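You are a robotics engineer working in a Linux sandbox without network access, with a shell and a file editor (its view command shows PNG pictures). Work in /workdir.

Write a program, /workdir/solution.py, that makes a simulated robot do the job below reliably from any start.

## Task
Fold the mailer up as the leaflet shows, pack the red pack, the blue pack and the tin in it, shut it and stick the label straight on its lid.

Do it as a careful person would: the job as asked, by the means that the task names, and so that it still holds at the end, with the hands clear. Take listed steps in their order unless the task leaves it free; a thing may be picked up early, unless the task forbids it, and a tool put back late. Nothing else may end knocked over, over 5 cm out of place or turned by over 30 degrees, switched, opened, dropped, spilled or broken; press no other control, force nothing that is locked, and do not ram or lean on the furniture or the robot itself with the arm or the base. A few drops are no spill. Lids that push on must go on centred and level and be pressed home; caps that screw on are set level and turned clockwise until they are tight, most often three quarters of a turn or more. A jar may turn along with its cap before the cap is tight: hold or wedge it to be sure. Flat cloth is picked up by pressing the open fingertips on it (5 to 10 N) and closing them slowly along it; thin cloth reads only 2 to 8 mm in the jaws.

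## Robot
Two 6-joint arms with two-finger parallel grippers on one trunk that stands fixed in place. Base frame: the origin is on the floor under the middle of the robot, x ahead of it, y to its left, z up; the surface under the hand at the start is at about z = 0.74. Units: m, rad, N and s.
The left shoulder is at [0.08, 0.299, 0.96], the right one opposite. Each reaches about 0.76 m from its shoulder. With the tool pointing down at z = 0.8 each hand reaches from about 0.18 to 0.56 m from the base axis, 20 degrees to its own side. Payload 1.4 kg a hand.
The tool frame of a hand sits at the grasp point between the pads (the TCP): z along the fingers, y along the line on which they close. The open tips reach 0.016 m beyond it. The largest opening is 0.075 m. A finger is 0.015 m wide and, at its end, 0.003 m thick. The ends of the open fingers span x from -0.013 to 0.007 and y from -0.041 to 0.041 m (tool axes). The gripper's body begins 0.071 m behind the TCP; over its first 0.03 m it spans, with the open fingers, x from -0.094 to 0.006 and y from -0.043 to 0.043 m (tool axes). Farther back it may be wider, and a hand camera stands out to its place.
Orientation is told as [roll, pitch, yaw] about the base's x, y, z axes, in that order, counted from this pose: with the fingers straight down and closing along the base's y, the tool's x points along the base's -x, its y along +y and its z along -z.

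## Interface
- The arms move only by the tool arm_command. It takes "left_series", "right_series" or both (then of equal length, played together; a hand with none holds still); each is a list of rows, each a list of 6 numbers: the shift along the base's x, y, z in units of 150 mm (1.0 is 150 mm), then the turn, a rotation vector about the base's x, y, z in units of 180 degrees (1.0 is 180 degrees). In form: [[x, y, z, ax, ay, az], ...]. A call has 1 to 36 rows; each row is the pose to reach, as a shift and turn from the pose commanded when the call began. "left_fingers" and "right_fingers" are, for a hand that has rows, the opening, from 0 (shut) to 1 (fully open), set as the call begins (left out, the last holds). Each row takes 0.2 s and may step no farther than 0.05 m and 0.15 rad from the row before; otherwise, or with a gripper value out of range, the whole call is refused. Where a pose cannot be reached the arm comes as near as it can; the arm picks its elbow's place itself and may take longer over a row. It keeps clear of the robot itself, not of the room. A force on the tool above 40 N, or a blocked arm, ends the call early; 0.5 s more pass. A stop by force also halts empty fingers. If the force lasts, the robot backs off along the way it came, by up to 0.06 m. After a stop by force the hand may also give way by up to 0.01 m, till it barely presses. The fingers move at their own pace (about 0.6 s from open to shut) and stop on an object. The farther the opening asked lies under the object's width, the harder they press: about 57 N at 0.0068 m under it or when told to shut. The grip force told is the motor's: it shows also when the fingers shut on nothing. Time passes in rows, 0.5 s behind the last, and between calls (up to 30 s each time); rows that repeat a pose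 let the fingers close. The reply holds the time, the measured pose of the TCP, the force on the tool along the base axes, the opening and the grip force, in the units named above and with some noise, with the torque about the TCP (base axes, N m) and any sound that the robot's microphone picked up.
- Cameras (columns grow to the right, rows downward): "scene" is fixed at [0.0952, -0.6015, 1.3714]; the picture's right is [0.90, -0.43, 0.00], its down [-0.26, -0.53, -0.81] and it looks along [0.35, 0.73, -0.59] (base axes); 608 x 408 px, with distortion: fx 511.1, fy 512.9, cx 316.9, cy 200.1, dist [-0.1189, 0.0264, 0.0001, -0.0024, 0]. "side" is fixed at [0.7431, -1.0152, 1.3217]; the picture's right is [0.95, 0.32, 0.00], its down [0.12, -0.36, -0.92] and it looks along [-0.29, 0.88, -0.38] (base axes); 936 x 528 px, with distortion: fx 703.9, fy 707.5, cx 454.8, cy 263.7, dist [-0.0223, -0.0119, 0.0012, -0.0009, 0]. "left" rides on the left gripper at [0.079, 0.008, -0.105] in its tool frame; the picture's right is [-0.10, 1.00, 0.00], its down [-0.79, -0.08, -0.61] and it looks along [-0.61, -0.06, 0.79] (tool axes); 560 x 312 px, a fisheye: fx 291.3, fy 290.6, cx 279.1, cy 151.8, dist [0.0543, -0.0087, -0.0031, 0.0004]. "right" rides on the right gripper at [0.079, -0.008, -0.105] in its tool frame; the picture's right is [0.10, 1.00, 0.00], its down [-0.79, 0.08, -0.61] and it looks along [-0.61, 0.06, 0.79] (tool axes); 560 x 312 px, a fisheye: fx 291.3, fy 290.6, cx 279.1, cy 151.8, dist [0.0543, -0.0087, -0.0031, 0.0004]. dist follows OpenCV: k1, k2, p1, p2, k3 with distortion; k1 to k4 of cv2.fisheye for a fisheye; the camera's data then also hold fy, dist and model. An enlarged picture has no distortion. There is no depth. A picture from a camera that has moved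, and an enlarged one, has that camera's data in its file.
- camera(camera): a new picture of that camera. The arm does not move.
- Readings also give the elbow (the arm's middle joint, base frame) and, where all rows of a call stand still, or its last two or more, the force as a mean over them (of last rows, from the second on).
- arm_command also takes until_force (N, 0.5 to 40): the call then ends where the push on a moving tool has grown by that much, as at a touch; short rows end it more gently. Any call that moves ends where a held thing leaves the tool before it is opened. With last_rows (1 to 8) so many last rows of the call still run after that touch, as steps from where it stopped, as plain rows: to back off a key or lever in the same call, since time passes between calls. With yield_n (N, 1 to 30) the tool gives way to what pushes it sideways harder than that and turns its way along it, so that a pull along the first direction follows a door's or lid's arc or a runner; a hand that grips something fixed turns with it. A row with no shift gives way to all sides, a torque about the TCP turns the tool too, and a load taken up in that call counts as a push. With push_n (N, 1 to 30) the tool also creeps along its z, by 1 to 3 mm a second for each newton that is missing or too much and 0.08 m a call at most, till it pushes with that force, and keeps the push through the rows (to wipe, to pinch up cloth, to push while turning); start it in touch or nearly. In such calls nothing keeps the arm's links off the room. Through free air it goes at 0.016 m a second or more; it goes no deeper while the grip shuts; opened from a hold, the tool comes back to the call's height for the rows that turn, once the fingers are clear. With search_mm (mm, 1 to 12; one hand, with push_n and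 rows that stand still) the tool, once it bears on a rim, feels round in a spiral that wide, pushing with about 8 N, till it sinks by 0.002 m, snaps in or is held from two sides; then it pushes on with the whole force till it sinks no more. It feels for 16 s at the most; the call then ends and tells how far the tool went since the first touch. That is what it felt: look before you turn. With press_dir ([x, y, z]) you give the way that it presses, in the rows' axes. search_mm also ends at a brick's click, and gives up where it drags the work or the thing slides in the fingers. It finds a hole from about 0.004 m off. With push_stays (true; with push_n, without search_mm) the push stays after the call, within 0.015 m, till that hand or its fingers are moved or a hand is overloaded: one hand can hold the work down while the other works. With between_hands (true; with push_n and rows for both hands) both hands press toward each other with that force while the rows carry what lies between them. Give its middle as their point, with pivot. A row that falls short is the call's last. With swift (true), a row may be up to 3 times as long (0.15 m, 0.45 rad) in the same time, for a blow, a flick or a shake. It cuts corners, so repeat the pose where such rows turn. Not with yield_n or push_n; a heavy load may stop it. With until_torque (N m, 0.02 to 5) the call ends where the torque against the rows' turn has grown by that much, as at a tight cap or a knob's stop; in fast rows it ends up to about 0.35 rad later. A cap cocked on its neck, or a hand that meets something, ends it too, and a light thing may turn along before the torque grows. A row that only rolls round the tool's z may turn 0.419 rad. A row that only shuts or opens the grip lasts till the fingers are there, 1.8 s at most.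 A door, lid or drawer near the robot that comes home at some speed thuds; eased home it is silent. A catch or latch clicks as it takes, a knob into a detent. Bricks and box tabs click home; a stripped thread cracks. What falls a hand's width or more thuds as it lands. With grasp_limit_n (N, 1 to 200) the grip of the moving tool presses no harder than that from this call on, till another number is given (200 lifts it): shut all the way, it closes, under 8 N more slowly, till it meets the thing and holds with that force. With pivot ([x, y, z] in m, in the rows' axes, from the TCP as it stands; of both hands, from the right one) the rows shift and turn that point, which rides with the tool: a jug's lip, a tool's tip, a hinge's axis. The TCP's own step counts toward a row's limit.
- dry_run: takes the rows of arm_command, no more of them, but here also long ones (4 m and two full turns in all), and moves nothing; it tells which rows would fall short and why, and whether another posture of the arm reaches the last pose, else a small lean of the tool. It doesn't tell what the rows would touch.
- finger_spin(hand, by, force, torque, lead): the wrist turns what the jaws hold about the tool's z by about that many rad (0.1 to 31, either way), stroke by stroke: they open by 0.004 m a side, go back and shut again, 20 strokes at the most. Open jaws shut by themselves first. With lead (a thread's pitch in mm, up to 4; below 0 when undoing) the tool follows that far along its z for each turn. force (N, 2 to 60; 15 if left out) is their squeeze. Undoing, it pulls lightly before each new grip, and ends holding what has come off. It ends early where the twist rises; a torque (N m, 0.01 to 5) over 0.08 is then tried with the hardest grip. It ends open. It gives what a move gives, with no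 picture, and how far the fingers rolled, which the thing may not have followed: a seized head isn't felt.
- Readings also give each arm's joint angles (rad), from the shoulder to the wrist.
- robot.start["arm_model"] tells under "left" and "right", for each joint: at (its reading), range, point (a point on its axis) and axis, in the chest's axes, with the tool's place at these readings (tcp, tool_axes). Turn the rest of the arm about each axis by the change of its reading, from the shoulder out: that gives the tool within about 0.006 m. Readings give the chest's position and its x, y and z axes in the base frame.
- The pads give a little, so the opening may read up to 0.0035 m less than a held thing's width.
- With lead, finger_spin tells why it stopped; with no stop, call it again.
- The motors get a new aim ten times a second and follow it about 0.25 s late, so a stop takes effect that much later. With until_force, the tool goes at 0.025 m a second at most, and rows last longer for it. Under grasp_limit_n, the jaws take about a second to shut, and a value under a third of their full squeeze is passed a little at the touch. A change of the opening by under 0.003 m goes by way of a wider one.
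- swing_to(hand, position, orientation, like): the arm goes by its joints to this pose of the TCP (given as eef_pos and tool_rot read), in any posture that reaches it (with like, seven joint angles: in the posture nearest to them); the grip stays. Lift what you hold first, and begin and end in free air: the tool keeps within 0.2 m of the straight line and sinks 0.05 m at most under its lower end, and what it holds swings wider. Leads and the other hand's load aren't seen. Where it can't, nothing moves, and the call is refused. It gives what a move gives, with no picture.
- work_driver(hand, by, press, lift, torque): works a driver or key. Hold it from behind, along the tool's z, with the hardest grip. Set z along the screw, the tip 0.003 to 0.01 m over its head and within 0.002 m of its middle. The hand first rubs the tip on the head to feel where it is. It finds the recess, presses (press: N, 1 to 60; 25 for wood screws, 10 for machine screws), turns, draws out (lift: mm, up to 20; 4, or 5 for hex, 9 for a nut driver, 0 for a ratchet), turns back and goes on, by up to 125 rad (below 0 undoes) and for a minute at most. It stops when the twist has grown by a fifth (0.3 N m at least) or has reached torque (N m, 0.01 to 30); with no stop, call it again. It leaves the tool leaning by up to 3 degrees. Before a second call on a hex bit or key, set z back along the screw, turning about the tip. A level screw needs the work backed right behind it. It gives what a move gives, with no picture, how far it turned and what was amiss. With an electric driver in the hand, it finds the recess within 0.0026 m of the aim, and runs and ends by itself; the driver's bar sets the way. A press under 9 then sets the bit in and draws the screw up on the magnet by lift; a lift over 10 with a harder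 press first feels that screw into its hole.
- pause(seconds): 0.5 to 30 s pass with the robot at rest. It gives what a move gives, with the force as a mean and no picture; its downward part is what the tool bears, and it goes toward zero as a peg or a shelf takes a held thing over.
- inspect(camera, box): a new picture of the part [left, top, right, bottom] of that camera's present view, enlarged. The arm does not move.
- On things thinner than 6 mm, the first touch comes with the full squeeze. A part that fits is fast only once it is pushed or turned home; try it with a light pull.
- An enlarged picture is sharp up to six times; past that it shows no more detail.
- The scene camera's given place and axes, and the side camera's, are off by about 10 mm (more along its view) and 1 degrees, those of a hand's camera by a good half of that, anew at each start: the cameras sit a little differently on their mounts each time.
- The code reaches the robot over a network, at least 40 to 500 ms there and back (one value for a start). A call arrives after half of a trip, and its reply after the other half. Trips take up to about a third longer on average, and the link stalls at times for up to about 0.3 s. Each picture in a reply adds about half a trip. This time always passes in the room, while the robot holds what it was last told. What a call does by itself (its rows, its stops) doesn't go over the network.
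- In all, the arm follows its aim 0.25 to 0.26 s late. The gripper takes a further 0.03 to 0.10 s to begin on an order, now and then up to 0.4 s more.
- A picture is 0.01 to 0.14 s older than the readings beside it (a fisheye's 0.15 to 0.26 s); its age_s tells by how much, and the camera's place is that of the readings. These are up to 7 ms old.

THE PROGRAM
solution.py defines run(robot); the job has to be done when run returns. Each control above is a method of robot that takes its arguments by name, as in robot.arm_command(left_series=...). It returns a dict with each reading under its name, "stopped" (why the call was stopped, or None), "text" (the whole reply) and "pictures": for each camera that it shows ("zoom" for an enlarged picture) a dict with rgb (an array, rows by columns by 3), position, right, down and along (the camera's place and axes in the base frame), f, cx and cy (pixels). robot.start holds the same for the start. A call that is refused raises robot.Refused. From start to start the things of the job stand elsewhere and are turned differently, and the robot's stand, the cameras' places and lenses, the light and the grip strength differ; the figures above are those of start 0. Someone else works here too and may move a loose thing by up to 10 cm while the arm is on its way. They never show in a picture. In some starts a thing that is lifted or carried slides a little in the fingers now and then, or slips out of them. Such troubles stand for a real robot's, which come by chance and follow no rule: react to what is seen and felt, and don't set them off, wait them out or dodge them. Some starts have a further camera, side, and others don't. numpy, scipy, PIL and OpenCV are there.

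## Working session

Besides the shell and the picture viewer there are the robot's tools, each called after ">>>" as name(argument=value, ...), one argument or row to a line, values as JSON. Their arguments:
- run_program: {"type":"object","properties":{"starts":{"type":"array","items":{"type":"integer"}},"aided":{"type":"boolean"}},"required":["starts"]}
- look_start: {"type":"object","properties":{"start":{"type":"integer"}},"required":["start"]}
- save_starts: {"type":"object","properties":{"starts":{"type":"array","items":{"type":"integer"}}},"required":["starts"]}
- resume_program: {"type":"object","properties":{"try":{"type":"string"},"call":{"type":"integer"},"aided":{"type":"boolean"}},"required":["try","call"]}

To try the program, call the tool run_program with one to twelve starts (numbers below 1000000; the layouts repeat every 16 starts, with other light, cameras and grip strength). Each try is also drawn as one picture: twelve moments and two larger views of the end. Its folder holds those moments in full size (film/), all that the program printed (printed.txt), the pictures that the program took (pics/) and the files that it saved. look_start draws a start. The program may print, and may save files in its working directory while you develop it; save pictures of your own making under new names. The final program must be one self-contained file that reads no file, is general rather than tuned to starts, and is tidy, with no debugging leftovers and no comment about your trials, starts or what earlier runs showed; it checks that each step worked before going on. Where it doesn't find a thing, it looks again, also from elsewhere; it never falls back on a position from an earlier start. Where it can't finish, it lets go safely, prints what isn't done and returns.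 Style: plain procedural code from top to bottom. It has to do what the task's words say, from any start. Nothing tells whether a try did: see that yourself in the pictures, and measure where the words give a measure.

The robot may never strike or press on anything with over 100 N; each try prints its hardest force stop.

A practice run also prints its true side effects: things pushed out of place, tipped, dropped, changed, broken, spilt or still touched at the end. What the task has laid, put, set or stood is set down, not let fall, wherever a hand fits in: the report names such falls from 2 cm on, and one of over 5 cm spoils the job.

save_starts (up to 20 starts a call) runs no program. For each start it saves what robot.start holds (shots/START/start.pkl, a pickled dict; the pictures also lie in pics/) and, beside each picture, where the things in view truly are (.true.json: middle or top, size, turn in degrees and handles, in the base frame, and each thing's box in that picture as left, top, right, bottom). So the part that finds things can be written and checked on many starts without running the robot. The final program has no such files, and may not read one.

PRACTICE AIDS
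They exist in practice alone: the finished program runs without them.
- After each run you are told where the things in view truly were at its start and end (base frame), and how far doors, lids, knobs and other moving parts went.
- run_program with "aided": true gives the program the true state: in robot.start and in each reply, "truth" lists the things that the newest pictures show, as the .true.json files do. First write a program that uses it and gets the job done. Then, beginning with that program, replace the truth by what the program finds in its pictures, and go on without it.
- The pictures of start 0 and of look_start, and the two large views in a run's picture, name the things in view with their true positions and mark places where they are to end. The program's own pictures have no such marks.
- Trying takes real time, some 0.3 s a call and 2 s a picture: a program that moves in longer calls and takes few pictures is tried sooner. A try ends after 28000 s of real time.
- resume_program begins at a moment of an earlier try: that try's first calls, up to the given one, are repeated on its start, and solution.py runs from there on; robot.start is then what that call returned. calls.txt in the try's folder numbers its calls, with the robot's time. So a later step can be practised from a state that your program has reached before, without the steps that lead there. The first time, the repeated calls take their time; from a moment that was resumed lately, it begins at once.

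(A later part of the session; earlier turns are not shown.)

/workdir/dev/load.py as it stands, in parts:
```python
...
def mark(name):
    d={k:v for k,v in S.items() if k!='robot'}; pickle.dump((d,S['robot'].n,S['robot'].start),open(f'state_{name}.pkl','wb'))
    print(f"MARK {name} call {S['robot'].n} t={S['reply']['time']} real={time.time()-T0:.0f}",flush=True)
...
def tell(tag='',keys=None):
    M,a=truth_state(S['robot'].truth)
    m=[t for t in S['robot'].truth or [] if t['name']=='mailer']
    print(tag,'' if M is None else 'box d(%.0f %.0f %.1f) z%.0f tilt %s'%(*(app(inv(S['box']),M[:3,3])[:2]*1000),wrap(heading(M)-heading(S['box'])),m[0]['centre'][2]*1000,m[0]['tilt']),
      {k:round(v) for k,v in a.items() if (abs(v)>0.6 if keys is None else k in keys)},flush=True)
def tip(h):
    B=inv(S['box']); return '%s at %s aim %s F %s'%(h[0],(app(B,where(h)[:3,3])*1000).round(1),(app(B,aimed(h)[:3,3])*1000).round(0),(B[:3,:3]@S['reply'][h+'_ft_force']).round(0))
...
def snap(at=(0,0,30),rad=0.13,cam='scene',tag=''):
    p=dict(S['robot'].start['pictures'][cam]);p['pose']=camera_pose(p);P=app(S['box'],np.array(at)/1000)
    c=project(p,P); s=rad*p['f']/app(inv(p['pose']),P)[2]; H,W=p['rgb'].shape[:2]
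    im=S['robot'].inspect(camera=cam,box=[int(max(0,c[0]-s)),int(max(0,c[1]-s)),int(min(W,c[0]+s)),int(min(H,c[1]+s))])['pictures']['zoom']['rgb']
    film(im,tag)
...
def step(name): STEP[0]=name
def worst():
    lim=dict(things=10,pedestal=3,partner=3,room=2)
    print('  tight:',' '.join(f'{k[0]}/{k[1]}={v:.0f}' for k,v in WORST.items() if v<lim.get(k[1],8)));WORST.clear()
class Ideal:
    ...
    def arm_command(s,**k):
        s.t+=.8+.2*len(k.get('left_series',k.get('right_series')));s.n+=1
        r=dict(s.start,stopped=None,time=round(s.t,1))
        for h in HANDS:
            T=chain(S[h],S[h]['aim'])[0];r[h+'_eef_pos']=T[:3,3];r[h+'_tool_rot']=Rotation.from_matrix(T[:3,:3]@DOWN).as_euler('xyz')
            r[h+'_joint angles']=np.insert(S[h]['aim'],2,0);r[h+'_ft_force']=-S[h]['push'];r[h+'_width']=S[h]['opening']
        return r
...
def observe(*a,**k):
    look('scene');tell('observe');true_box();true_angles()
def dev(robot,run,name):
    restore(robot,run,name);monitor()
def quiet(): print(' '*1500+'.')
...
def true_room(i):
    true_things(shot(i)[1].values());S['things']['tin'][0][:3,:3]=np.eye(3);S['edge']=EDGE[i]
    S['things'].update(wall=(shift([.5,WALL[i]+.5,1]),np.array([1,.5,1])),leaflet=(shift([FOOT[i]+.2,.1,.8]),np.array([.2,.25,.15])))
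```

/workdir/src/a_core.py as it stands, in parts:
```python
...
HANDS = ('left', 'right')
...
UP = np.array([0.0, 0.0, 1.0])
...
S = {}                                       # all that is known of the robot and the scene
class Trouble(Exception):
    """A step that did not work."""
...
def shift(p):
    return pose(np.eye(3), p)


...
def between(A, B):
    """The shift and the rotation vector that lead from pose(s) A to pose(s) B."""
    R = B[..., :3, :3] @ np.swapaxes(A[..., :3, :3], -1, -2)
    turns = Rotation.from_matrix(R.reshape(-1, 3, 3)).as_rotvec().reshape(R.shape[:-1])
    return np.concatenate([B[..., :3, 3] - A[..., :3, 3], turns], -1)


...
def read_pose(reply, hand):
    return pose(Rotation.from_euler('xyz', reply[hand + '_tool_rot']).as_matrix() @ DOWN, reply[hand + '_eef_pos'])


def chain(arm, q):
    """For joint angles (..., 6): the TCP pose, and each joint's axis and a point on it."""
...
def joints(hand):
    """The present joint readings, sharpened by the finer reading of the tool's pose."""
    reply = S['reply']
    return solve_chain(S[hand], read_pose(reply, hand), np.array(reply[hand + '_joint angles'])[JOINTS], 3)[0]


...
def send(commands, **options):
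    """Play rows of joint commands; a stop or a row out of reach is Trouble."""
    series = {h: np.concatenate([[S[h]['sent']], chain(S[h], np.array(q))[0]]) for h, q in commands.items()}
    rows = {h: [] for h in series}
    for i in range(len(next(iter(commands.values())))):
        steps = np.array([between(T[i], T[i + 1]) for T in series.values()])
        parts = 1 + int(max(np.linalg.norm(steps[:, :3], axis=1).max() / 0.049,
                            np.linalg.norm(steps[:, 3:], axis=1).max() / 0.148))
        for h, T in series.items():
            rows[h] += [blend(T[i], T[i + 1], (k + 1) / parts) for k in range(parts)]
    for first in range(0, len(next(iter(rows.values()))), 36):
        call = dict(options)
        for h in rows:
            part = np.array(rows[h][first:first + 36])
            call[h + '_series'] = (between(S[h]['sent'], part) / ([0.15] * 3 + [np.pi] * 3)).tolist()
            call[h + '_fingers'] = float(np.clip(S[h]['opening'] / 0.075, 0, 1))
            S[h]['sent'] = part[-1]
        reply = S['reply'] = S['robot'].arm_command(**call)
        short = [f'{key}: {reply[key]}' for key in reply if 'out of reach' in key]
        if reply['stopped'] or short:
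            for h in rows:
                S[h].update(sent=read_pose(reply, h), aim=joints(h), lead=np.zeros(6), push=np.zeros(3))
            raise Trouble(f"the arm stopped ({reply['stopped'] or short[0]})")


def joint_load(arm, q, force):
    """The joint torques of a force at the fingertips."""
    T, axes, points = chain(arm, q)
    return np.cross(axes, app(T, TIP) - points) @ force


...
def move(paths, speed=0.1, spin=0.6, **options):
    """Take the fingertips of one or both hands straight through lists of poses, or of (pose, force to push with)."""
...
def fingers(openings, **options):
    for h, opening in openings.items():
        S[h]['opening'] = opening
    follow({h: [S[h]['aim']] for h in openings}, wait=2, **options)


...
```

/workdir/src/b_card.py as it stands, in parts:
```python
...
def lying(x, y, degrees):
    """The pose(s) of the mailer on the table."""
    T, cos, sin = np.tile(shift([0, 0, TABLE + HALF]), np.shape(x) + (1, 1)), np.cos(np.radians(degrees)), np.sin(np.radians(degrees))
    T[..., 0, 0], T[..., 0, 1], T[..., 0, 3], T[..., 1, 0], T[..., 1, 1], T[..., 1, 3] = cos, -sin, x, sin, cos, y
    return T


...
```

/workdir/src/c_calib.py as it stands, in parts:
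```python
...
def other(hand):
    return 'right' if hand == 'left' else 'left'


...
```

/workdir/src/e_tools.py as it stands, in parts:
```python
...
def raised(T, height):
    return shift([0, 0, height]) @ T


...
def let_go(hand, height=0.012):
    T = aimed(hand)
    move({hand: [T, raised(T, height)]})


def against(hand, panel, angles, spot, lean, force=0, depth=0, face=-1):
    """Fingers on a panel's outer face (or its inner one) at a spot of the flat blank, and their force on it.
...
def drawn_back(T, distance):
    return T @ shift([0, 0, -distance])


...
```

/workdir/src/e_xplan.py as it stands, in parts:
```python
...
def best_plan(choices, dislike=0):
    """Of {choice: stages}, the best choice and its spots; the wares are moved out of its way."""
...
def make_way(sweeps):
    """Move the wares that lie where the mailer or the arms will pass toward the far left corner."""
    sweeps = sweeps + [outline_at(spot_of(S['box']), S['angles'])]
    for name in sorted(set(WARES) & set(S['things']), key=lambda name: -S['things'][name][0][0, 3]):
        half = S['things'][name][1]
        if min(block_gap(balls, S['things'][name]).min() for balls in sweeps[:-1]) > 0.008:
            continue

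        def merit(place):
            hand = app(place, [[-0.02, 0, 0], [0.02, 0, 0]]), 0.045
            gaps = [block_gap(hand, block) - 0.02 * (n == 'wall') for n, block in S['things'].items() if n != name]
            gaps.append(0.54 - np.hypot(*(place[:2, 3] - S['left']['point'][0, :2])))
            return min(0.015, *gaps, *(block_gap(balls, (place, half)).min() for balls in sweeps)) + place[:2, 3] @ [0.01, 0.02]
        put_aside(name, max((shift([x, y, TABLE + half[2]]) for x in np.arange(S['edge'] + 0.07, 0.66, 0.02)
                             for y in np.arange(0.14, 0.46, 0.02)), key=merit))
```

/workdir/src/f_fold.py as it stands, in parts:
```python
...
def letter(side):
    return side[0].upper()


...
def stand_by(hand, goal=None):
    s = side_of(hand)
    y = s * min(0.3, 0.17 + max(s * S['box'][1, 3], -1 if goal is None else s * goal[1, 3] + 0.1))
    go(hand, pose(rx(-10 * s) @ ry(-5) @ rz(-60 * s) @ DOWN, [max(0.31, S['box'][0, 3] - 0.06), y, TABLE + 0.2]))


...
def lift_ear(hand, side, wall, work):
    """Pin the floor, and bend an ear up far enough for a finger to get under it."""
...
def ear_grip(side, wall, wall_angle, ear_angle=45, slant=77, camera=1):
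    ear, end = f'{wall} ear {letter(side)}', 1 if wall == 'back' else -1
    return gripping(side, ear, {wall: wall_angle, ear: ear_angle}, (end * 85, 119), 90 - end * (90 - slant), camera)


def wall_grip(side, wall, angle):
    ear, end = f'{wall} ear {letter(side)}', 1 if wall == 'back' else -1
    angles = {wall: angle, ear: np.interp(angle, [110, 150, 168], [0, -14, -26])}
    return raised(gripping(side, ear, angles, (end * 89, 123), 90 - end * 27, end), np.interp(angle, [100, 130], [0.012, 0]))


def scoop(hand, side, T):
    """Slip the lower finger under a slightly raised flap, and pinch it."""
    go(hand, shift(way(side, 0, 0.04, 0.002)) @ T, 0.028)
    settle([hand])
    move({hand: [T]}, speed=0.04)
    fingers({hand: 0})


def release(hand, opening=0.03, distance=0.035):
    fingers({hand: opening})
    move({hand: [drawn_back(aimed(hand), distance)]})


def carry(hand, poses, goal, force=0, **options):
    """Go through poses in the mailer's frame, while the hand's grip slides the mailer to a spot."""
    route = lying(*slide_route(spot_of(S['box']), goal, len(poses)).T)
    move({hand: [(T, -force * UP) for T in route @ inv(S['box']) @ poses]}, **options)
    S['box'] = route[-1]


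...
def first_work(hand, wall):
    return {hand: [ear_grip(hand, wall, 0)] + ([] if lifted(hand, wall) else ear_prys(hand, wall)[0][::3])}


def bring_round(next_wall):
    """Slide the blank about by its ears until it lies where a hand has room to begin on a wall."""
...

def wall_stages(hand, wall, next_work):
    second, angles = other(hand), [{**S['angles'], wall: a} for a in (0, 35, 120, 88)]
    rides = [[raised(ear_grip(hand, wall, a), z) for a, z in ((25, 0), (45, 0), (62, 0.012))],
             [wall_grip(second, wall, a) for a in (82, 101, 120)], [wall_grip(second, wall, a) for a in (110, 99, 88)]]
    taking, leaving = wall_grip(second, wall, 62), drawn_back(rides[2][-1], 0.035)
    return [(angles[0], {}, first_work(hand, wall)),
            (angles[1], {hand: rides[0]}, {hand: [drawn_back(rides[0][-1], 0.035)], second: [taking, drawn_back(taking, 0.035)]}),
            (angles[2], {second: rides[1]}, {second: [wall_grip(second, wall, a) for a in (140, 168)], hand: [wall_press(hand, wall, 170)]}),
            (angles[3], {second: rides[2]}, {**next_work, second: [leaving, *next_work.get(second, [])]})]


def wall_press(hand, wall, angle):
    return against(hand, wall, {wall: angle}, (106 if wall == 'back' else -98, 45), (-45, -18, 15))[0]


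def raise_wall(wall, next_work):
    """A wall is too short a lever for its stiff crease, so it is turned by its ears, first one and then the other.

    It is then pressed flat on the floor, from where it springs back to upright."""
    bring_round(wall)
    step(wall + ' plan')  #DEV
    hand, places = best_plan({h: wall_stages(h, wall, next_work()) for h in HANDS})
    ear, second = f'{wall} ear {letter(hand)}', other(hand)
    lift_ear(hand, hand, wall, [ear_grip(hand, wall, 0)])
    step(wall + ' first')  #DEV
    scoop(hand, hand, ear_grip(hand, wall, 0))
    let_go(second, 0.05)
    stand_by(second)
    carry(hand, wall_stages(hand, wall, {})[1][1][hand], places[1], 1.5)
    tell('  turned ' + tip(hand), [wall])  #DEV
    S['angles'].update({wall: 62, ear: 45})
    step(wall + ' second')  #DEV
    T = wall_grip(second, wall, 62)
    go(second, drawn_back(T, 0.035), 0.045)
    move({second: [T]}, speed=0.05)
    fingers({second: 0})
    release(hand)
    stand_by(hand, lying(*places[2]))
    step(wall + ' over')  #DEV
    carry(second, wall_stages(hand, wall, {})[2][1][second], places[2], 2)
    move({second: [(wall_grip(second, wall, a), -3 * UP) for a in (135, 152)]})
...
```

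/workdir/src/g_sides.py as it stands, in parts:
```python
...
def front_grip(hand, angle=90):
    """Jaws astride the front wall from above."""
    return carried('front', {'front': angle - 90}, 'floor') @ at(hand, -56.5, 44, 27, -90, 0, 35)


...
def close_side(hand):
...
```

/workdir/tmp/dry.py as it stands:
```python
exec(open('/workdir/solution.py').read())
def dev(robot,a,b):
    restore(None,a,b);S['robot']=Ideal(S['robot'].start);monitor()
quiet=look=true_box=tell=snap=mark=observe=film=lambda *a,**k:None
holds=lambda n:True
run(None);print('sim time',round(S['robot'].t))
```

>>> resume_program(
  try="046_start12",
  call=137,
  aided=true,
)

```text
start 12: the program ran to its end; ended at 362 s after 33 calls; force stops 0; side effects: mailer front is still touched; mailer left inner is still touched; picture: runs/050_start12/film.png
truly, at the start (base frame, m): mailer middle [0.352, 0.043, 0.741], turned -74.0 degrees; red pack middle [0.355, 0.411, 0.751], turned -101.0 degrees; mailer inside top [0.356, 0.044, 0.743], turned -74.0 degrees; blue pack middle [0.44, 0.308, 0.751], turned 23.0 degrees; tin middle [0.558, 0.309, 0.75], turned 139.0 degrees; label middle [0.511, -0.24, 0.815], turned -55.0 degrees; mailer right front ear middle [0.304, -0.093, 0.741], turned to -0.0 degrees (shut 90.0, open 0.0); mailer front wall middle [0.27, 0.02, 0.741], turned to 0.0 degrees (shut 90.0, open 0.0); mailer right outer wall middle [0.387, -0.077, 0.741], turned to -0.0 degrees (shut 90.0, open 0.0); mailer right wall top middle [0.396, -0.108, 0.741], turned to 0.0 degrees (shut 90.0, open 0.0); mailer right inner wall middle [0.404, -0.139, 0.741], turned to 0.0 degrees (shut 90.0, open 0.0); mailer left inner wall middle [0.3, 0.225, 0.741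], turned to 0.0 degrees (shut 90.0, open 0.0); mailer left wall top middle [0.309, 0.194, 0.741], turned to 0.0 degrees (shut 90.0, open 0.0); mailer left front ear middle [0.239, 0.133, 0.741], turned to -0.0 degrees (shut 90.0, open 0.0); mailer left outer wall middle [0.318, 0.163, 0.741], turned to -0.0 degrees (shut 90.0, open 0.0); mailer right back ear middle [0.465, -0.046, 0.741], turned to 0.0 degrees (shut 90.0, open 0.0)
truly, at the end (base frame, m): mailer middle [0.374, 0.079, 0.742], turned -88.0 degrees; red pack middle [0.355, 0.411, 0.751], turned -101.0 degrees; mailer inside top [0.378, 0.08, 0.743], turned -88.0 degrees; blue pack middle [0.551, 0.404, 0.751], turned 0.0 degrees; tin middle [0.558, 0.309, 0.75], turned 139.0 degrees; label middle [0.511, -0.24, 0.815], turned -55.0 degrees; mailer left inner wall middle [0.371, 0.163, 0.802], turned to 63.7 degrees (shut 90.0, open 0.0); mailer left wall top middle [0.37, 0.193, 0.799], turned to 46.1 degrees (shut 90.0, open 0.0); mailer left front ear middle [0.339, 0.17, 0.769], turned to 91.3 degrees (shut 90.0, open 0.0); mailer front wall middle [0.317, 0.078, 0.77], turned to 89.5 degrees (shut 90.0, open 0.0); mailer left outer wall middle [0.371, 0.185, 0.769], turned to 70.0 degrees (shut 90.0, open 0.0); mailer right front ear middle [0.321, -0.04, 0.769], turned to 1.3 degrees (shut 90.0, open 0.0); mailer left back ear middle [0.41, 0.174, 0.775], turned to 86.5 degrees (shut 90.0, open 0.0); mailer right outer wall middle [0.378, -0.046, 0.742], turned to 0.7 degrees (shut 90.0, open 0.0); mailer left lid wing middle [0.456, 0.188, 0.852], turned to 0.0 degrees (shut 90.0, open 0.0); mailer right wall top middle [0.379, -0.078, 0.742], turned to 1.2 degrees (shut 90.0, open 0.0)
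truly, parts that move: mailer right front ear turns from 90 (shut) to 0 (open) degrees: -0 at the start, -0 to 1.4 on the way, 1.3 at the end; mailer front wall turns from 90 (shut) to 0 (open) degrees: 0 at the start, 0 to 90.2 on the way, 89.5 at the end; mailer right outer wall turns from 90 (shut) to 0 (open) degrees: -0 at the start, -0 to 2.3 on the way, 0.7 at the end; mailer right wall top turns from 90 (shut) to 0 (open) degrees: 0 at the start, 0 to 2.4 on the way, 1.2 at the end; mailer right inner wall turns from 90 (shut) to 0 (open) degrees: 0 at the start, 0 to 0 on the way, 0 at the end; mailer left inner wall turns from 90 (shut) to 0 (open) degrees: 0 at the start, 0 to 117.5 on the way, 63.7 at the end; mailer left wall top turns from 90 (shut) to 0 (open) degrees: 0 at the start, 0 to 66.5 on the way, 46.1 at the end; mailer left front ear turns from 90 (shut) to 0 (open) degrees: -0 at the start, -2.5 to 160.5 on the way, 91.3 at the end
ox d(-2 -2 0.5) z741 tilt 0 {'outer L': 90, 'top L': 35, 'inner L': 14}
  roll l at [-15.   76.4  56.1] aim [-10.  82.  58.] F [-2.  2.  5.] box d(-2 -2 0.5) z741 tilt 0 {'outer L': 90, 'top L': 66, 'inner L': 19}
  roll l at [-10.3  75.5  39.5] aim [-10.  83.  40.] F [-1. -0.  3.] box d(-2 -2 0.5) z741 tilt 0 {'outer L': 87, 'top L': 52, 'inner L': 72}
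  down l at [-8.9 76.7 32.7] aim [-10.  84.  22.] F [-4.  2. 13.] box d(-2 -1 0.5) z741 tilt 0 {'outer L': 88, 'top L': 44, 'inner L': 96}
  pinched 19.1 box d(-2 -1 0.5) z741 tilt 0 {'outer L': 90, 'top L': 41, 'inner L': 118}
   [call 169] {'stopped': 'stopped in row 3 (left hand): the held thing left the tool; the commanded pose is now the measured one', 'stopped in row 3 (left hand)': 'the held thing left the tool; the commanded pose is now the measured one'}
TROUBLE ['side roll'] the arm stopped (stopped in row 3 (left hand): the held thing left the tool; the commanded pose is now the measured one)
  tight: back ear l/partner=-0
                                                                                                                                                                                                                                                                                                                                                                                                                                                                                                                                                                                                                                                                                                                                                                                                                                                                                                                                                                                                                                                                                                                                                                                                                                                                                                                                                                                                                                                                                                                                                            .
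```

```bash
cd /workdir; ./log
```

```text
 plan side hold left 19 [0.36 0.12 -1.61] [0.38 0.07 0 ]
 carried r at [-57.3 -43.6 25.8] aim [-57 -44 27] F [1 1 -1] box d(-5 6 1.0) z742 {front:90 back:75 feL:-2 feR:1 beR:-1}
observe box d(-5 4 1.0) z742 {front:90 back:75 feL:-2 feR:1 beR:-1}
 ear l at [-37.1 59.4 18.1] aim [-37 59 20] F [-0 -0 0] box d(-2 3 0.2) {front:90 back:75 feL:160 beL:-4 top L:1 inner L:1 feR:1}
 ear l at [40.2 61.2 20.3] aim [39 58 20] F [-1 2 1] box d(-3 3 0.5) {front:90 back:74 feL:91 beL:156 top L:1 feR:1}
MARK earsL call 153 t=336.5 real=89
 tilted r at [-56.4 -48.6 32.6] aim [-57 -47 32] F [0 1 1] box d(-4 3 1.2) z753 tilt 5 {front:90 back:74 feL:85 top L:1 inner L:1 feR:1 beR:-1 outer R:2 top R:2}
 before wedge l at [-6.8 203.3 6.5] aim [-10 200 8] F [2 3 -1] box d(-2 -2 0.5) z742 {front:90 back:74 feL:85 beL:90 outer L:9 top L:5 inner L:4 feR:1 outer R:1 top R:1}
 wedged l at [-10.9 115.4 95 ] aim [-10 120 93] F [1 2 -0] box d(-2 -2 0.5) z742 {front:90 feL:88 beL:90 outer L:72 top L:7 inner L:6 feR:1 outer R:1 top R:1}
 roll l at [-14.4 100.1 82.1] aim [-10 110 77] F [0 2 3] box d(-2 -2 0.5) {outer L:90 top L:9 inner L:8}
 roll l at [-15 84 72.8] aim [-10 92 71] F [-1 1 2] box d(-2 -2 0.5) {outer L:90 top L:35 inner L:14}
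 roll l at [-15 76.4 56.1] aim [-10 82 58] F [-2 2 5] box d(-2 -2 0.5) {outer L:90 top L:66 inner L:19}
 roll l at [-10.3 75.5 39.5] aim [-10 83 40] F [-1 -0 3] box d(-2 -2 0.5) {outer L:87 top L:52 inner L:72}
 down l at [-8.9 76.7 32.7] aim [-10 84 22] F [-4 2 13] box d(-2 -1 0.5) {outer L:88 top L:44 inner L:96}
 pinched 19.1 box d(-2 -1 0.5) {outer L:90 top L:41 inner L:118}
 [call 169] {stopped:stopped in row 3 (left hand):the held thing left the tool; the commanded pose is now the measured one stopped in row 3 (left hand):the held thing left the tool; the commanded pose is now the measured one}
TROUBLE [side roll] the arm stopped (stopped in row 3 (left hand):the held thing left the tool; the commanded pose is now the measured one)
 tight:bel/partner=-0
01:57
```

View /workdir/tmp/film0.jpg

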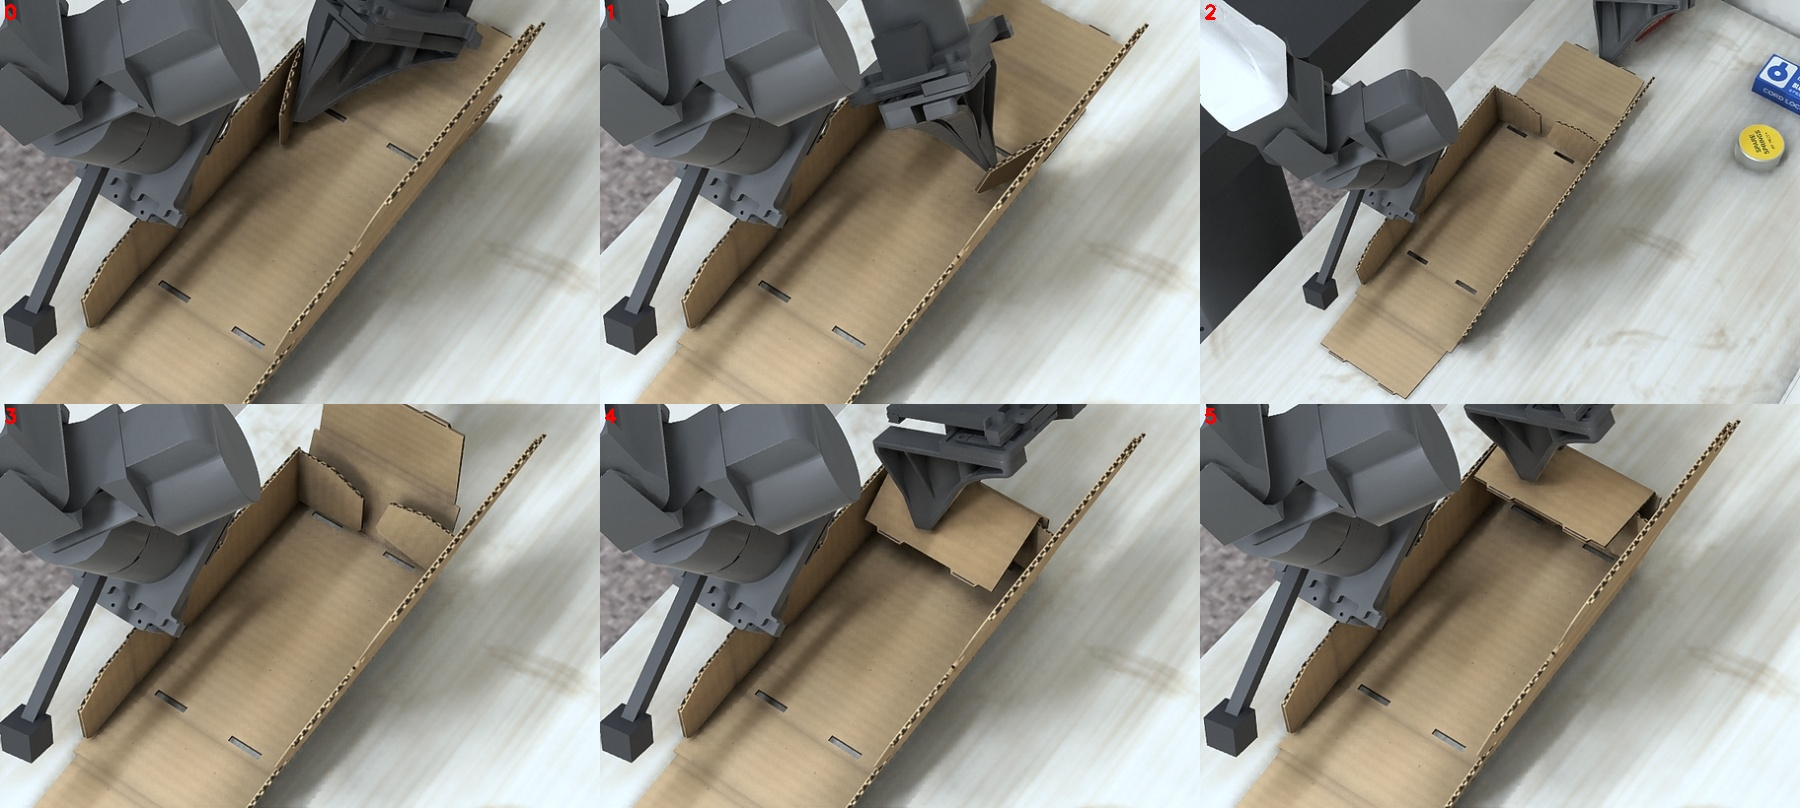

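```bash
cd /workdir; python3 - <<'E'
s=open('src/f_fold.py').read()
a=s.index('def wall_stages')
s=s[:a]+'''def wall_stages(hand, wall, next_work):
    second, angles = other(hand), [{**S['angles'], wall: a} for a in (0, 35, 120, 88)]
    rides = [[raised(ear_grip(hand, wall, a), z) for a, z in ((25, 0), (45, 0), (62, 0.012))],
             [wall_grip(second, wall, a) for a in (82, 101, 120)], [wall_grip(second, wall, 90)] * 3]
    taking, over = wall_grip(second, wall, 62), wall_grip(second, wall, 138)
    return [(angles[0], {}, first_work(hand, wall)),
            (angles[1], {hand: rides[0]}, {hand: [drawn_back(rides[0][-1], 0.035)], second: [taking, drawn_back(taking, 0.035)]}),
            (angles[2], {second: rides[1]}, {second: [over, drawn_back(over, 0.035)], hand: [wall_press(hand, wall, a) for a in (105, 165)]}),
            (angles[3], {second: rides[2]}, {**next_work, second: [drawn_back(rides[2][0], 0.035), *next_work.get(second, [])]})]


def wall_press(hand, wall, angle):
    if wall == 'back':
        return against(hand, 'wing ' + letter(hand), {wall: angle, 'lid': 4}, (172, 110), (-25, 0, 42))[0]
    return against(hand, wall, {wall: angle}, (-100, 35), (-45, -18, 25))[0]


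def take(hand, T, opening=0.045, distance=0.035):
    go(hand, drawn_back(T, distance), opening)
    move({hand: [T]}, speed=0.06)
    fingers({hand: 0})


def raise_wall(wall, next_work):
    """A wall is too short a lever for its stiff crease, so it is turned by its ears, first one and then the other.

    It is then pressed nearly flat on the floor, from where it springs back to upright."""
    bring_round(wall)
    step(wall + ' plan')  #DEV
    hand, places = best_plan({h: wall_stages(h, wall, next_work()) for h in HANDS})
    ear, second = f'{wall} ear {letter(hand)}', other(hand)
    lift_ear(hand, hand, wall, [ear_grip(hand, wall, 0)])
    step(wall + ' first')  #DEV
    scoop(hand, hand, ear_grip(hand, wall, 0))
    let_go(second, 0.05)
    stand_by(second)
    carry(hand, wall_stages(hand, wall, {})[1][1][hand], places[1], 1.5)
    tell('  turned ' + tip(hand), [wall])  #DEV
    S['angles'].update({wall: 62, ear: 45})
    step(wall + ' second')  #DEV
    take(second, wall_grip(second, wall, 62))
    release(hand)
    stand_by(hand, lying(*places[2]))
    step(wall + ' over')  #DEV
    carry(second, wall_stages(hand, wall, {})[2][1][second], places[2], 2)
    move({second: [(wall_grip(second, wall, 138), -2 * UP)]})
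    tell('  over ' + tip(second), [wall])  #DEV
    S['angles'].update({wall: 132, ear: 0})
    observe()
    mark('over' + wall)  #DEV
    press_wall(hand, wall)
    step(wall + ' carry')  #DEV
    if np.abs((places[3] - places[2]) * [1, 1, 0.003]).max() > 0.005:
        take(second, wall_grip(second, wall, S['angles'][wall]))
        stand_by(hand, lying(*places[3]))
        carry(second, [wall_grip(second, wall, 90)] * 3, places[3])
        release(second)
    stand_by(second)


def press_wall(hand, wall):
    step(wall + ' press')  #DEV
    second = other(hand)
    go(hand, raised(wall_press(hand, wall, 122), 0.012), 0)
    move({hand: [wall_press(hand, wall, 130), (wall_press(hand, wall, 140), -1.5 * UP)]}, speed=0.07)
    release(second, 0.014)
    move({hand: [(wall_press(hand, wall, a), -(1.5 if wall == 'back' else 4) * UP) for a in (152, 164)]}, speed=0.06, wait=15)
    snap()  #DEV
    tell('  pressed ' + tip(hand))  #DEV
    path = [wall_press(hand, wall, a) for a in (145, 125, 105, 92)]
    move({hand: path + [shift(way(hand, 0, 0.03, 0.025)) @ path[-1]]})
    S['angles'][wall] = 92
    stand_by(hand)
    observe()
'''
open('src/f_fold.py','w').write(s)
s=open('src/a_core.py').read()
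a=s.index("    for first in range(0, len(next(iter(rows");b=s.index('def joint_load')
s=s[:a]+'''    first, count = 0, len(next(iter(rows.values())))
    while first < count:
        call = dict(options)
        for h in rows:
            part = np.array(rows[h][first:first + 36])
            call[h + '_series'] = (between(S[h]['sent'], part) / ([0.15] * 3 + [np.pi] * 3)).tolist()
            call[h + '_fingers'] = float(np.clip(S[h]['opening'] / 0.075, 0, 1))
            S[h]['sent'] = part[-1]
        reply = S['reply'] = S['robot'].arm_command(**call)
        stop = reply['stopped'] or ''.join(f'{key}: {reply[key]}' for key in reply if 'out of reach' in key)
        if not stop:
            first += 36
            continue
        for h in rows:
            S[h]['sent'] = read_pose(reply, h)
        if 'left the tool' not in stop:
            for h in rows:
                S[h].update(aim=joints(h), lead=np.zeros(6), push=np.zeros(3))
            raise Trouble(f'the arm stopped ({stop})')
        gaps = np.max([np.linalg.norm(between(S[h]['sent'], np.array(rows[h][first:first + 36]))[:, :3], axis=1) for h in rows], 0)
        first += gaps.argmin()
        return play({h: rows[h][first:] for h in rows}, **options)


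'''+s[b:]
s=s.replace('''    """Play rows of joint commands; a stop or a row out of reach is Trouble."""
    series = {h: np.concatenate([[S[h]['sent']], chain(S[h], np.array(q))[0]]) for h, q in commands.items()}
    rows = {h: [] for h in series}
    for i in range(len(next(iter(commands.values())))):
''','''    play({h: list(chain(S[h], np.array(q))[0]) for h, q in commands.items()}, **options)


def play(poses, **options):
    """Play rows of TCP poses. A stop by force or a row out of reach is Trouble; what slips is left to the caller."""
    series = {h: [S[h]['sent'], *poses[h]] for h in poses}
    rows = {h: [] for h in series}
    for i in range(len(next(iter(poses.values())))):
''')
s=s.replace('''    first, count = 0, len(next(iter(rows.values())))
    while first < count:
''','''    for first in range(0, len(next(iter(rows.values()))), 36):
''').replace('''            first += 36
            continue''','''            continue''').replace('''        first += gaps.argmin()
        return play({h: rows[h][first:] for''','''        return play({h: rows[h][first + gaps.argmin():] for''')
open('src/a_core.py','w').write(s)
E
cat > solution.py <<'E'
LIMIT=900
exec(open('/workdir/dev/load.py').read())
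def run(robot):
    dev(robot,'007_start12','cal');true_room(12);S['angles']={}
    try:
        observe()
        raise_wall('back',lambda:first_work('left','front'));observe();mark('back')
        raise_wall('front',lambda:{'right':[front_grip('right')]});observe();mark('front')
        close_side('left');observe();snap();mark('left')
        close_side('right');observe();snap();mark('right')
    except Trouble as e: print('TROUBLE',STEP,e);snap()
    worst();quiet()
E
time python3 tmp/dry.py
```

```text
   plan back plan left 14 [ 0.35  0.04 15.39] [0.31 0.07 0.  ] [ 0.38  0.02 -6.  ] [  0.36   0.02 -24.  ]
   plan front plan left 15 [  0.36   0.02 -24.  ] [ 0.36  0.05 12.  ] [  0.36   0.02 -12.  ] [ 0.36 -0.   -6.  ]
   plan side hold left 19 [ 0.36 -0.   -6.  ] [ 0.38 -0.   -6.  ]
   plan side hold right 17 [ 0.38 -0.   -6.  ] [0.38 0.12 0.  ]
  tight: back first l/blue pack=3 front pry l/partner=1 back ear l/partner=1 back ear r/partner=1
sim time 309
real	0m30.441s
user	0m29.622s
sys	0m0.844s
```

>>> resume_program(
  try="007_start12",
  call=52,
  aided=true,
)

```text
start 12: the program ran to its end; ended at 480 s after 171 calls; force stops 0; side effects: none; picture: runs/051_start12/film.png
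truly, at the start (base frame, m): mailer middle [0.352, 0.043, 0.741], turned -74.0 degrees; red pack middle [0.355, 0.411, 0.751], turned -101.0 degrees; mailer inside top [0.356, 0.044, 0.743], turned -74.0 degrees; blue pack middle [0.44, 0.308, 0.751], turned 23.0 degrees; tin middle [0.558, 0.309, 0.75], turned 139.0 degrees; label middle [0.511, -0.24, 0.815], turned -55.0 degrees; mailer right front ear middle [0.304, -0.093, 0.741], turned to -0.0 degrees (shut 90.0, open 0.0); mailer front wall middle [0.27, 0.02, 0.741], turned to 0.0 degrees (shut 90.0, open 0.0); mailer right outer wall middle [0.387, -0.077, 0.741], turned to -0.0 degrees (shut 90.0, open 0.0); mailer right wall top middle [0.396, -0.108, 0.741], turned to 0.0 degrees (shut 90.0, open 0.0); mailer right inner wall middle [0.404, -0.139, 0.741], turned to 0.0 degrees (shut 90.0, open 0.0); mailer left inner wall middle [0.3, 0.225, 0.741], turned to 0.0 degrees (shut 90.0, open 0.0); mailer left wall top middle [0.309, 0.194, 0.741], turned to 0.0 degrees (shut 90.0, open 0.0); mailer left front ear middle [0.239, 0.133, 0.741], turned to -0.0 degrees (shut 90.0, open 0.0); mailer left outer wall middle [0.318, 0.163, 0.741], turned to -0.0 degrees (shut 90.0, open 0.0); mailer right back ear middle [0.465, -0.046, 0.741], turned to 0.0 degrees (shut 90.0, open 0.0)
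truly, at the end (base frame, m): mailer middle [0.402, 0.127, 0.741], turned -96.0 degrees; red pack middle [0.355, 0.411, 0.751], turned -101.0 degrees; mailer inside top [0.406, 0.127, 0.743], turned -96.0 degrees; blue pack middle [0.446, 0.364, 0.751], turned 26.0 degrees; tin middle [0.558, 0.309, 0.75], turned 139.0 degrees; label middle [0.511, -0.24, 0.815], turned -55.0 degrees; mailer left inner wall middle [0.415, 0.244, 0.81], turned to 61.7 degrees (shut 90.0, open 0.0); mailer right lid wing middle [0.477, 0.013, 0.851], turned to 7.4 degrees (shut 90.0, open 0.0); mailer left wall top middle [0.417, 0.263, 0.787], turned to 27.8 degrees (shut 90.0, open 0.0); mailer left front ear middle [0.373, 0.223, 0.774], turned to 90.2 degrees (shut 90.0, open 0.0); mailer tuck flap middle [0.513, 0.115, 0.927], turned to -0.0 degrees (shut 90.0, open 0.0); mailer left lid wing middle [0.502, 0.222, 0.851], turned to 0.7 degrees (shut 90.0, open 0.0); mailer left outer wall middle [0.415, 0.242, 0.763], turned to 46.1 degrees (shut 90.0, open 0.0); mailer right front ear middle [0.327, 0.017, 0.768], turned to 1.1 degrees (shut 90.0, open 0.0); mailer lid middle [0.491, 0.117, 0.85], turned to 0.7 degrees (shut 90.0, open 0.0); mailer left back ear middle [0.453, 0.215, 0.775], turned to 89.1 degrees (shut 90.0, open 0.0)
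truly, parts that move: mailer right front ear turns from 90 (shut) to 0 (open) degrees: -0 at the start, -13 to 5.6 on the way, 1.1 at the end; mailer front wall turns from 90 (shut) to 0 (open) degrees: 0 at the start, 0 to 134.3 on the way, 75.9 at the end; mailer right outer wall turns from 90 (shut) to 0 (open) degrees: -0 at the start, -0.2 to 4.6 on the way, 0.2 at the end; mailer right wall top turns from 90 (shut) to 0 (open) degrees: 0 at the start, 0 to 1.3 on the way, 0.9 at the end; mailer right inner wall turns from 90 (shut) to 0 (open) degrees: 0 at the start, 0 to 0.8 on the way, 0.6 at the end; mailer left inner wall turns from 90 (shut) to 0 (open) degrees: 0 at the start, -0.4 to 111.8 on the way, 61.7 at the end; mailer left wall top turns from 90 (shut) to 0 (open) degrees: 0 at the start, -1.1 to 56.6 on the way, 27.8 at the end; mailer left front ear turns from 90 (shut) to 0 (open) degrees: -0 at the start, -0.1 to 158.9 on the way, 90.2 at the end
 [ -10. -110.   77.] F [-1. -3.  0.] box d(-3 3 0.6) z741 tilt 0 {}
  roll r at [  4.4 -49.8 105.1] aim [-10. -92.  71.] F [-1. -2. -0.] box d(-3 3 0.6) z741 tilt 0 {}
  roll r at [  1.3 -51.1  81.5] aim [-10. -82.  58.] F [-3. -2. -0.] box d(-3 3 0.6) z741 tilt 0 {}
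  roll r at [  7.  -56.5  65.4] aim [-10. -83.  40.] F [-2. -3. -0.] box d(-3 3 0.3) z741 tilt 0 {'outer R': 0}
  down r at [  5.6 -56.3  48. ] aim [-10. -84.  22.] F [-2. -5. -1.] box d(-3 3 0.3) z741 tilt 0 {'outer R': 0}
  pinched 0.0 box d(-3 3 0.3) z742 tilt 0 {'outer R': 0}
  released box d(-3 3 0.6) z741 tilt 0 {'front': 89, 'back': 73, 'lid': 1, 'front ear L': 90, 'back ear L': 89, 'outer L': 46, 'top L': 28, 'inner L': 62, 'front ear R': 1, 'wing R': 7}
observe box d(-3 3 0.6) z741 tilt 0 {'lid': 1, 'front ear L': 90, 'back ear L': 89, 'outer L': 46, 'top L': 28, 'inner L': 62, 'wing L': 1, 'front ear R': 1, 'wing R': 7}
MARK right call 223 t=478.6 real=599
  tight: back first l/blue pack=3 back ear r/partner=2
                                                                                                                                                                                                                                                                                                                                                                                                                                                                                                                                                                                                                                                                                                                                                                                                                                                                                                                                                                                                                                                                                                                                                                                                                                                                                                                                                                                                                                                                                                                                                            .
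```

```bash
cd /workdir; ./log
```

```text
observe box d(-2 3 0.6) {}
 plan back plan left 14 [0.35 0.04 15.39] [0.31 0.07 0 ] [0.38 0.02 -6 ] [0.36 0.02 -24 ]
 hold r at [-21.6 -73.9 4.7] aim [-20 -75 4] F [0 -5 18] box d(-2 3 0.7) {}
 engaged 0.7 l at [76.2 145.1 1.8] aim [78 146 0] F [0 8 -0] box d(-2 3 0.6) {}
 lifted l at [77.5 131.8 34.8] aim [78 135 34] F [0 8 4] box d(-1 3 0.3) {beL:39}
 turned l at [46.6 107.5 46.4] aim [53 111 46] F [2 -1 -0] box d(-4 -7 4.0) z748 tilt 6 {back:53}
 over r at [25.5 -120 24.1] aim [36 -123 26] F [-1 1 4] box d(-21 2 1.0) z745 tilt 2 {back:134}
observe box d(-21 1 1.0) z744 tilt 1 {front:1 back:134 feR:1 beR:-10 outer R:1}
MARK overback call 80 t=163.2 real=106
 pressed l at [-57.1 110.1 28.9] aim [-54 110 33] F [-0 -0 1] box d(-29 -23 6.8) z751 tilt 6 {feL:1 beL:7 top L:1 inner L:1}
observe box d(-29 -24 6.6) z751 tilt 6 {back:106 lid:2 wing L:1 feR:1 beR:-1}
observe box d(-13 -0 4.0) z742 {lid:1 feL:1 inner L:1 feR:1 beR:1 top R:1 inner R:1}
MARK back call 98 t=200.3 real=165
 plan front plan left 3 [0.35 0.03 -20.61] [0.36 0.05 12 ] [0.36 0.02 -12 ] [0.36 -0 -6 ]
 go right 3 -4
 hold r at [-22.4 -73.8 4.4] aim [-20 -75 5] F [-2 -5 21] box d(-3 2 0.6) {}
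 engaged 0.5 l at [-78.8 144.5 0.3] aim [-78 146 -0] F [0 9 6] box d(-3 2 0.8) {}
 lifted l at [-80.6 133.2 33.3] aim [-78 135 33] F [-0 7 4] box d(-3 2 1.4) {feL:37 top L:1 inner L:1 feR:1 beR:1 top R:1 inner R:1}
 turned l at [-39.7 103.1 53.3] aim [-53 111 46] F [1 -2 7] box d(-1 -14 -6.0) z752 tilt 10 {front:47}
 over r at [-31.8 -117.8 29.3] aim [-36 -123 26] F [-2 1 5] box d(-3 4 7.0) z750 tilt 6 {front:130}
observe box d(-3 4 7.0) z750 tilt 6 {front:130 back:68 inner L:1 feR:-13 beR:1 outer R:2 top R:1 inner R:1}
MARK overfront call 126 t=277.6 real=278
 pressed l at [-26.4 39.7 7.3] aim [-16 35 16] F [-1 -1 2] box d(26 -35 -9.2) z752 tilt 10 {front:106 feL:7 top L:1 inner L:1 feR:-3 beR:1 top R:1 inner R:1}
observe box d(25 -35 -9.4) z752 tilt 11 {front:106 back:67 feL:7 feR:-2 beR:1 top R:1 inner R:1}
observe box d(10 -1 -4.0) {feL:9 inner L:1 feR:1 beR:1 outer R:1 top R:1 inner R:1}
MARK front call 144 t=311.2 real=321
 plan side hold left 20 [0.37 -0 -10.61] [0.37 -0 -10.61]
 carried r at [-49.7 -34.9 35.1] aim [-57 -44 27] F [2 0 1] box d(6 9 0.6) {front:89 back:67 feL:9 feR:1 beR:1 top R:1 inner R:1}
observe box d(6 9 0.6) {front:88 back:67 feL:9 feR:1 beR:1 top R:1 inner R:1}
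 ear l at [-37.9 59 19.1] aim [-37 59 20] F [-1 1 2] box d(-2 3 1.0) {front:88 back:67 feL:159 beL:8 top L:1 inner L:1 feR:1 top R:1}
 ear l at [40.4 60.6 19.2] aim [39 58 20] F [-2 2 1] box d(-2 3 1.0) {front:88 back:67 feL:90 beL:154 top L:1 wing L:1 feR:1}
MARK earsL call 160 t=357.6 real=402
 tilted r at [-51.9 -40.2 39.9] aim [-57 -47 32] F [-1 2 2] box d(1 7 1.6) z749 tilt 4 {front:89 back:67 feL:78 top L:1 inner L:1 feR:1 beR:1 outer R:2 top R:1}
 before wedge l at [-6.2 208.5 4.4] aim [-10 200 8] F [1 4 -0] box d(2 1 1.3) z742 {front:91 back:67 feL:78 beL:89 outer L:6 top L:3 inner L:3 feR:1 outer R:1 top R:1}
 wedged l at [-11.2 115.8 96.3] aim [-10 120 93] F [1 2 -1] box d(2 2 0.7) z742 {front:89 feL:88 beL:89 outer L:67 top L:25 inner L:6 wing L:1 feR:1 outer R:1 top R:1}
 roll l at [-13.6 97.8 83.9] aim [-10 110 77] F [0 0 1] box d(2 3 0.7) z742 {outer L:88 top L:25 inner L:6}
 roll l at [-15 82.3 72 ] aim [-10 92 71] F [-1 1 -1] box d(2 3 0.7) {outer L:90 top L:42 inner L:12}
 roll l at [-15.2 77.3 56.6] aim [-10 82 58] F [-3 3 3] box d(2 3 0.7) {outer L:90 top L:57 inner L:30}
 roll l at [-10.1 75.9 40.7] aim [-10 83 40] F [-1 -0 4] box d(3 3 0.7) {outer L:90 top L:38 inner L:81}
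 down l at [-10.4 80.1 40.5] aim [-10 84 22] F [-6 4 17] box d(3 3 0.7) {outer L:90 top L:28 inner L:103}
 pinched 33.0 box d(3 3 0.7) {outer L:90 top L:23 inner L:112}
 [call 176] {stopped:stopped in row 3 (left hand):the held thing left the tool; the commanded pose is now the measured one stopped in row 3 (left hand):the held thing left the tool; the commanded pose is now the measured one}
 released box d(-4 17 2.8) z742 {front:90 feL:90 beL:89 outer L:66 top L:31 inner L:70 wing L:1 feR:1 outer R:1 top R:1}
observe box d(10 36 2.6) {front:76 feL:90 beL:89 outer L:50 top L:28 inner L:62 wing L:1 feR:1}
MARK left call 184 t=393.5 real=465
 plan side hold right 18 [0.39 0.03 -8.61] [0.41 0.12 -6 ]
 carried l at [-56.4 41.7 26.3] aim [-56 44 27] F [0 -1 -0] box d(-5 0 0.0) z742 {front:90 back:67 feL:90 beL:89 outer L:46 top L:28 inner L:62 wing L:1 feR:1}
observe box d(-4 2 0.0) z742 {front:90 back:67 feL:90 beL:89 outer L:46 top L:28 inner L:62 wing L:1 feR:1}
 ear r at [-26.2 -29.5 42.8] aim [-37 -59 20] F [1 1 -1] box d(9 13 3.6) {front:88 back:67 feL:90 beL:89 outer L:46 top L:28 inner L:62 feR:1 top R:1}
 ear r at [68.9 -25.3 68.7] aim [39 -58 20] F [-3 -8 3] box d(7 16 3.6) {front:89 back:75 lid:1 feL:90 beL:89 outer L:46 top L:28 inner L:62 beR:-1 wing R:7}
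MARK earsR call 200 t=443.8 real=541
 tilted l at [-54.2 47.1 30.9] aim [-56 47 32] F [-1 -1 0] box d(-2 4 0.6) z751 tilt 5 {front:90 feL:90 beL:89 outer L:46 top L:28 inner L:62 feR:1 top R:1}
 before wedge r at [13 -165.8 42.3] aim [-10 -200 8] F [-1 -1 1] box d(-3 4 0.0) z742 {front:89 feL:90 outer L:46 top L:28 inner L:62 feR:1 beR:-1 top R:1}
 wedged r at [12.7 -77.1 137.3] aim [-10 -120 93] F [-2 -2 0] box d(-3 3 0.6) z742 {front:89 back:73 lid:1 feL:90 beL:89 outer L:46 top L:28 inner L:62 beR:-1 wing R:7}
 roll r at [9.6 -64.1 120.3] aim [-10 -110 77] F [-1 -3 0] box d(-3 3 0.6) {}
 roll r at [4.4 -49.8 105.1] aim [-10 -92 71] F [-1 -2 -0] box d(-3 3 0.6) {}
 roll r at [1.3 -51.1 81.5] aim [-10 -82 58] F [-3 -2 -0] box d(-3 3 0.6) {}
 roll r at [7 -56.5 65.4] aim [-10 -83 40] F [-2 -3 -0] box d(-3 3 0.3) {outer R:0}
 down r at [5.6 -56.3 48 ] aim [-10 -84 22] F [-2 -5 -1] box d(-3 3 0.3) {outer R:0}
 pinched 0.0 box d(-3 3 0.3) z742 {outer R:0}
 released box d(-3 3 0.6) {front:89 back:73 lid:1 feL:90 beL:89 outer L:46 top L:28 inner L:62 feR:1 wing R:7}
observe box d(-3 3 0.6) {lid:1 feL:90 beL:89 outer L:46 top L:28 inner L:62 wing L:1 feR:1 wing R:7}
MARK right call 223 t=478.6 real=599
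 tight:back first l/blue pack=3 ber/partner=2
02:09
```

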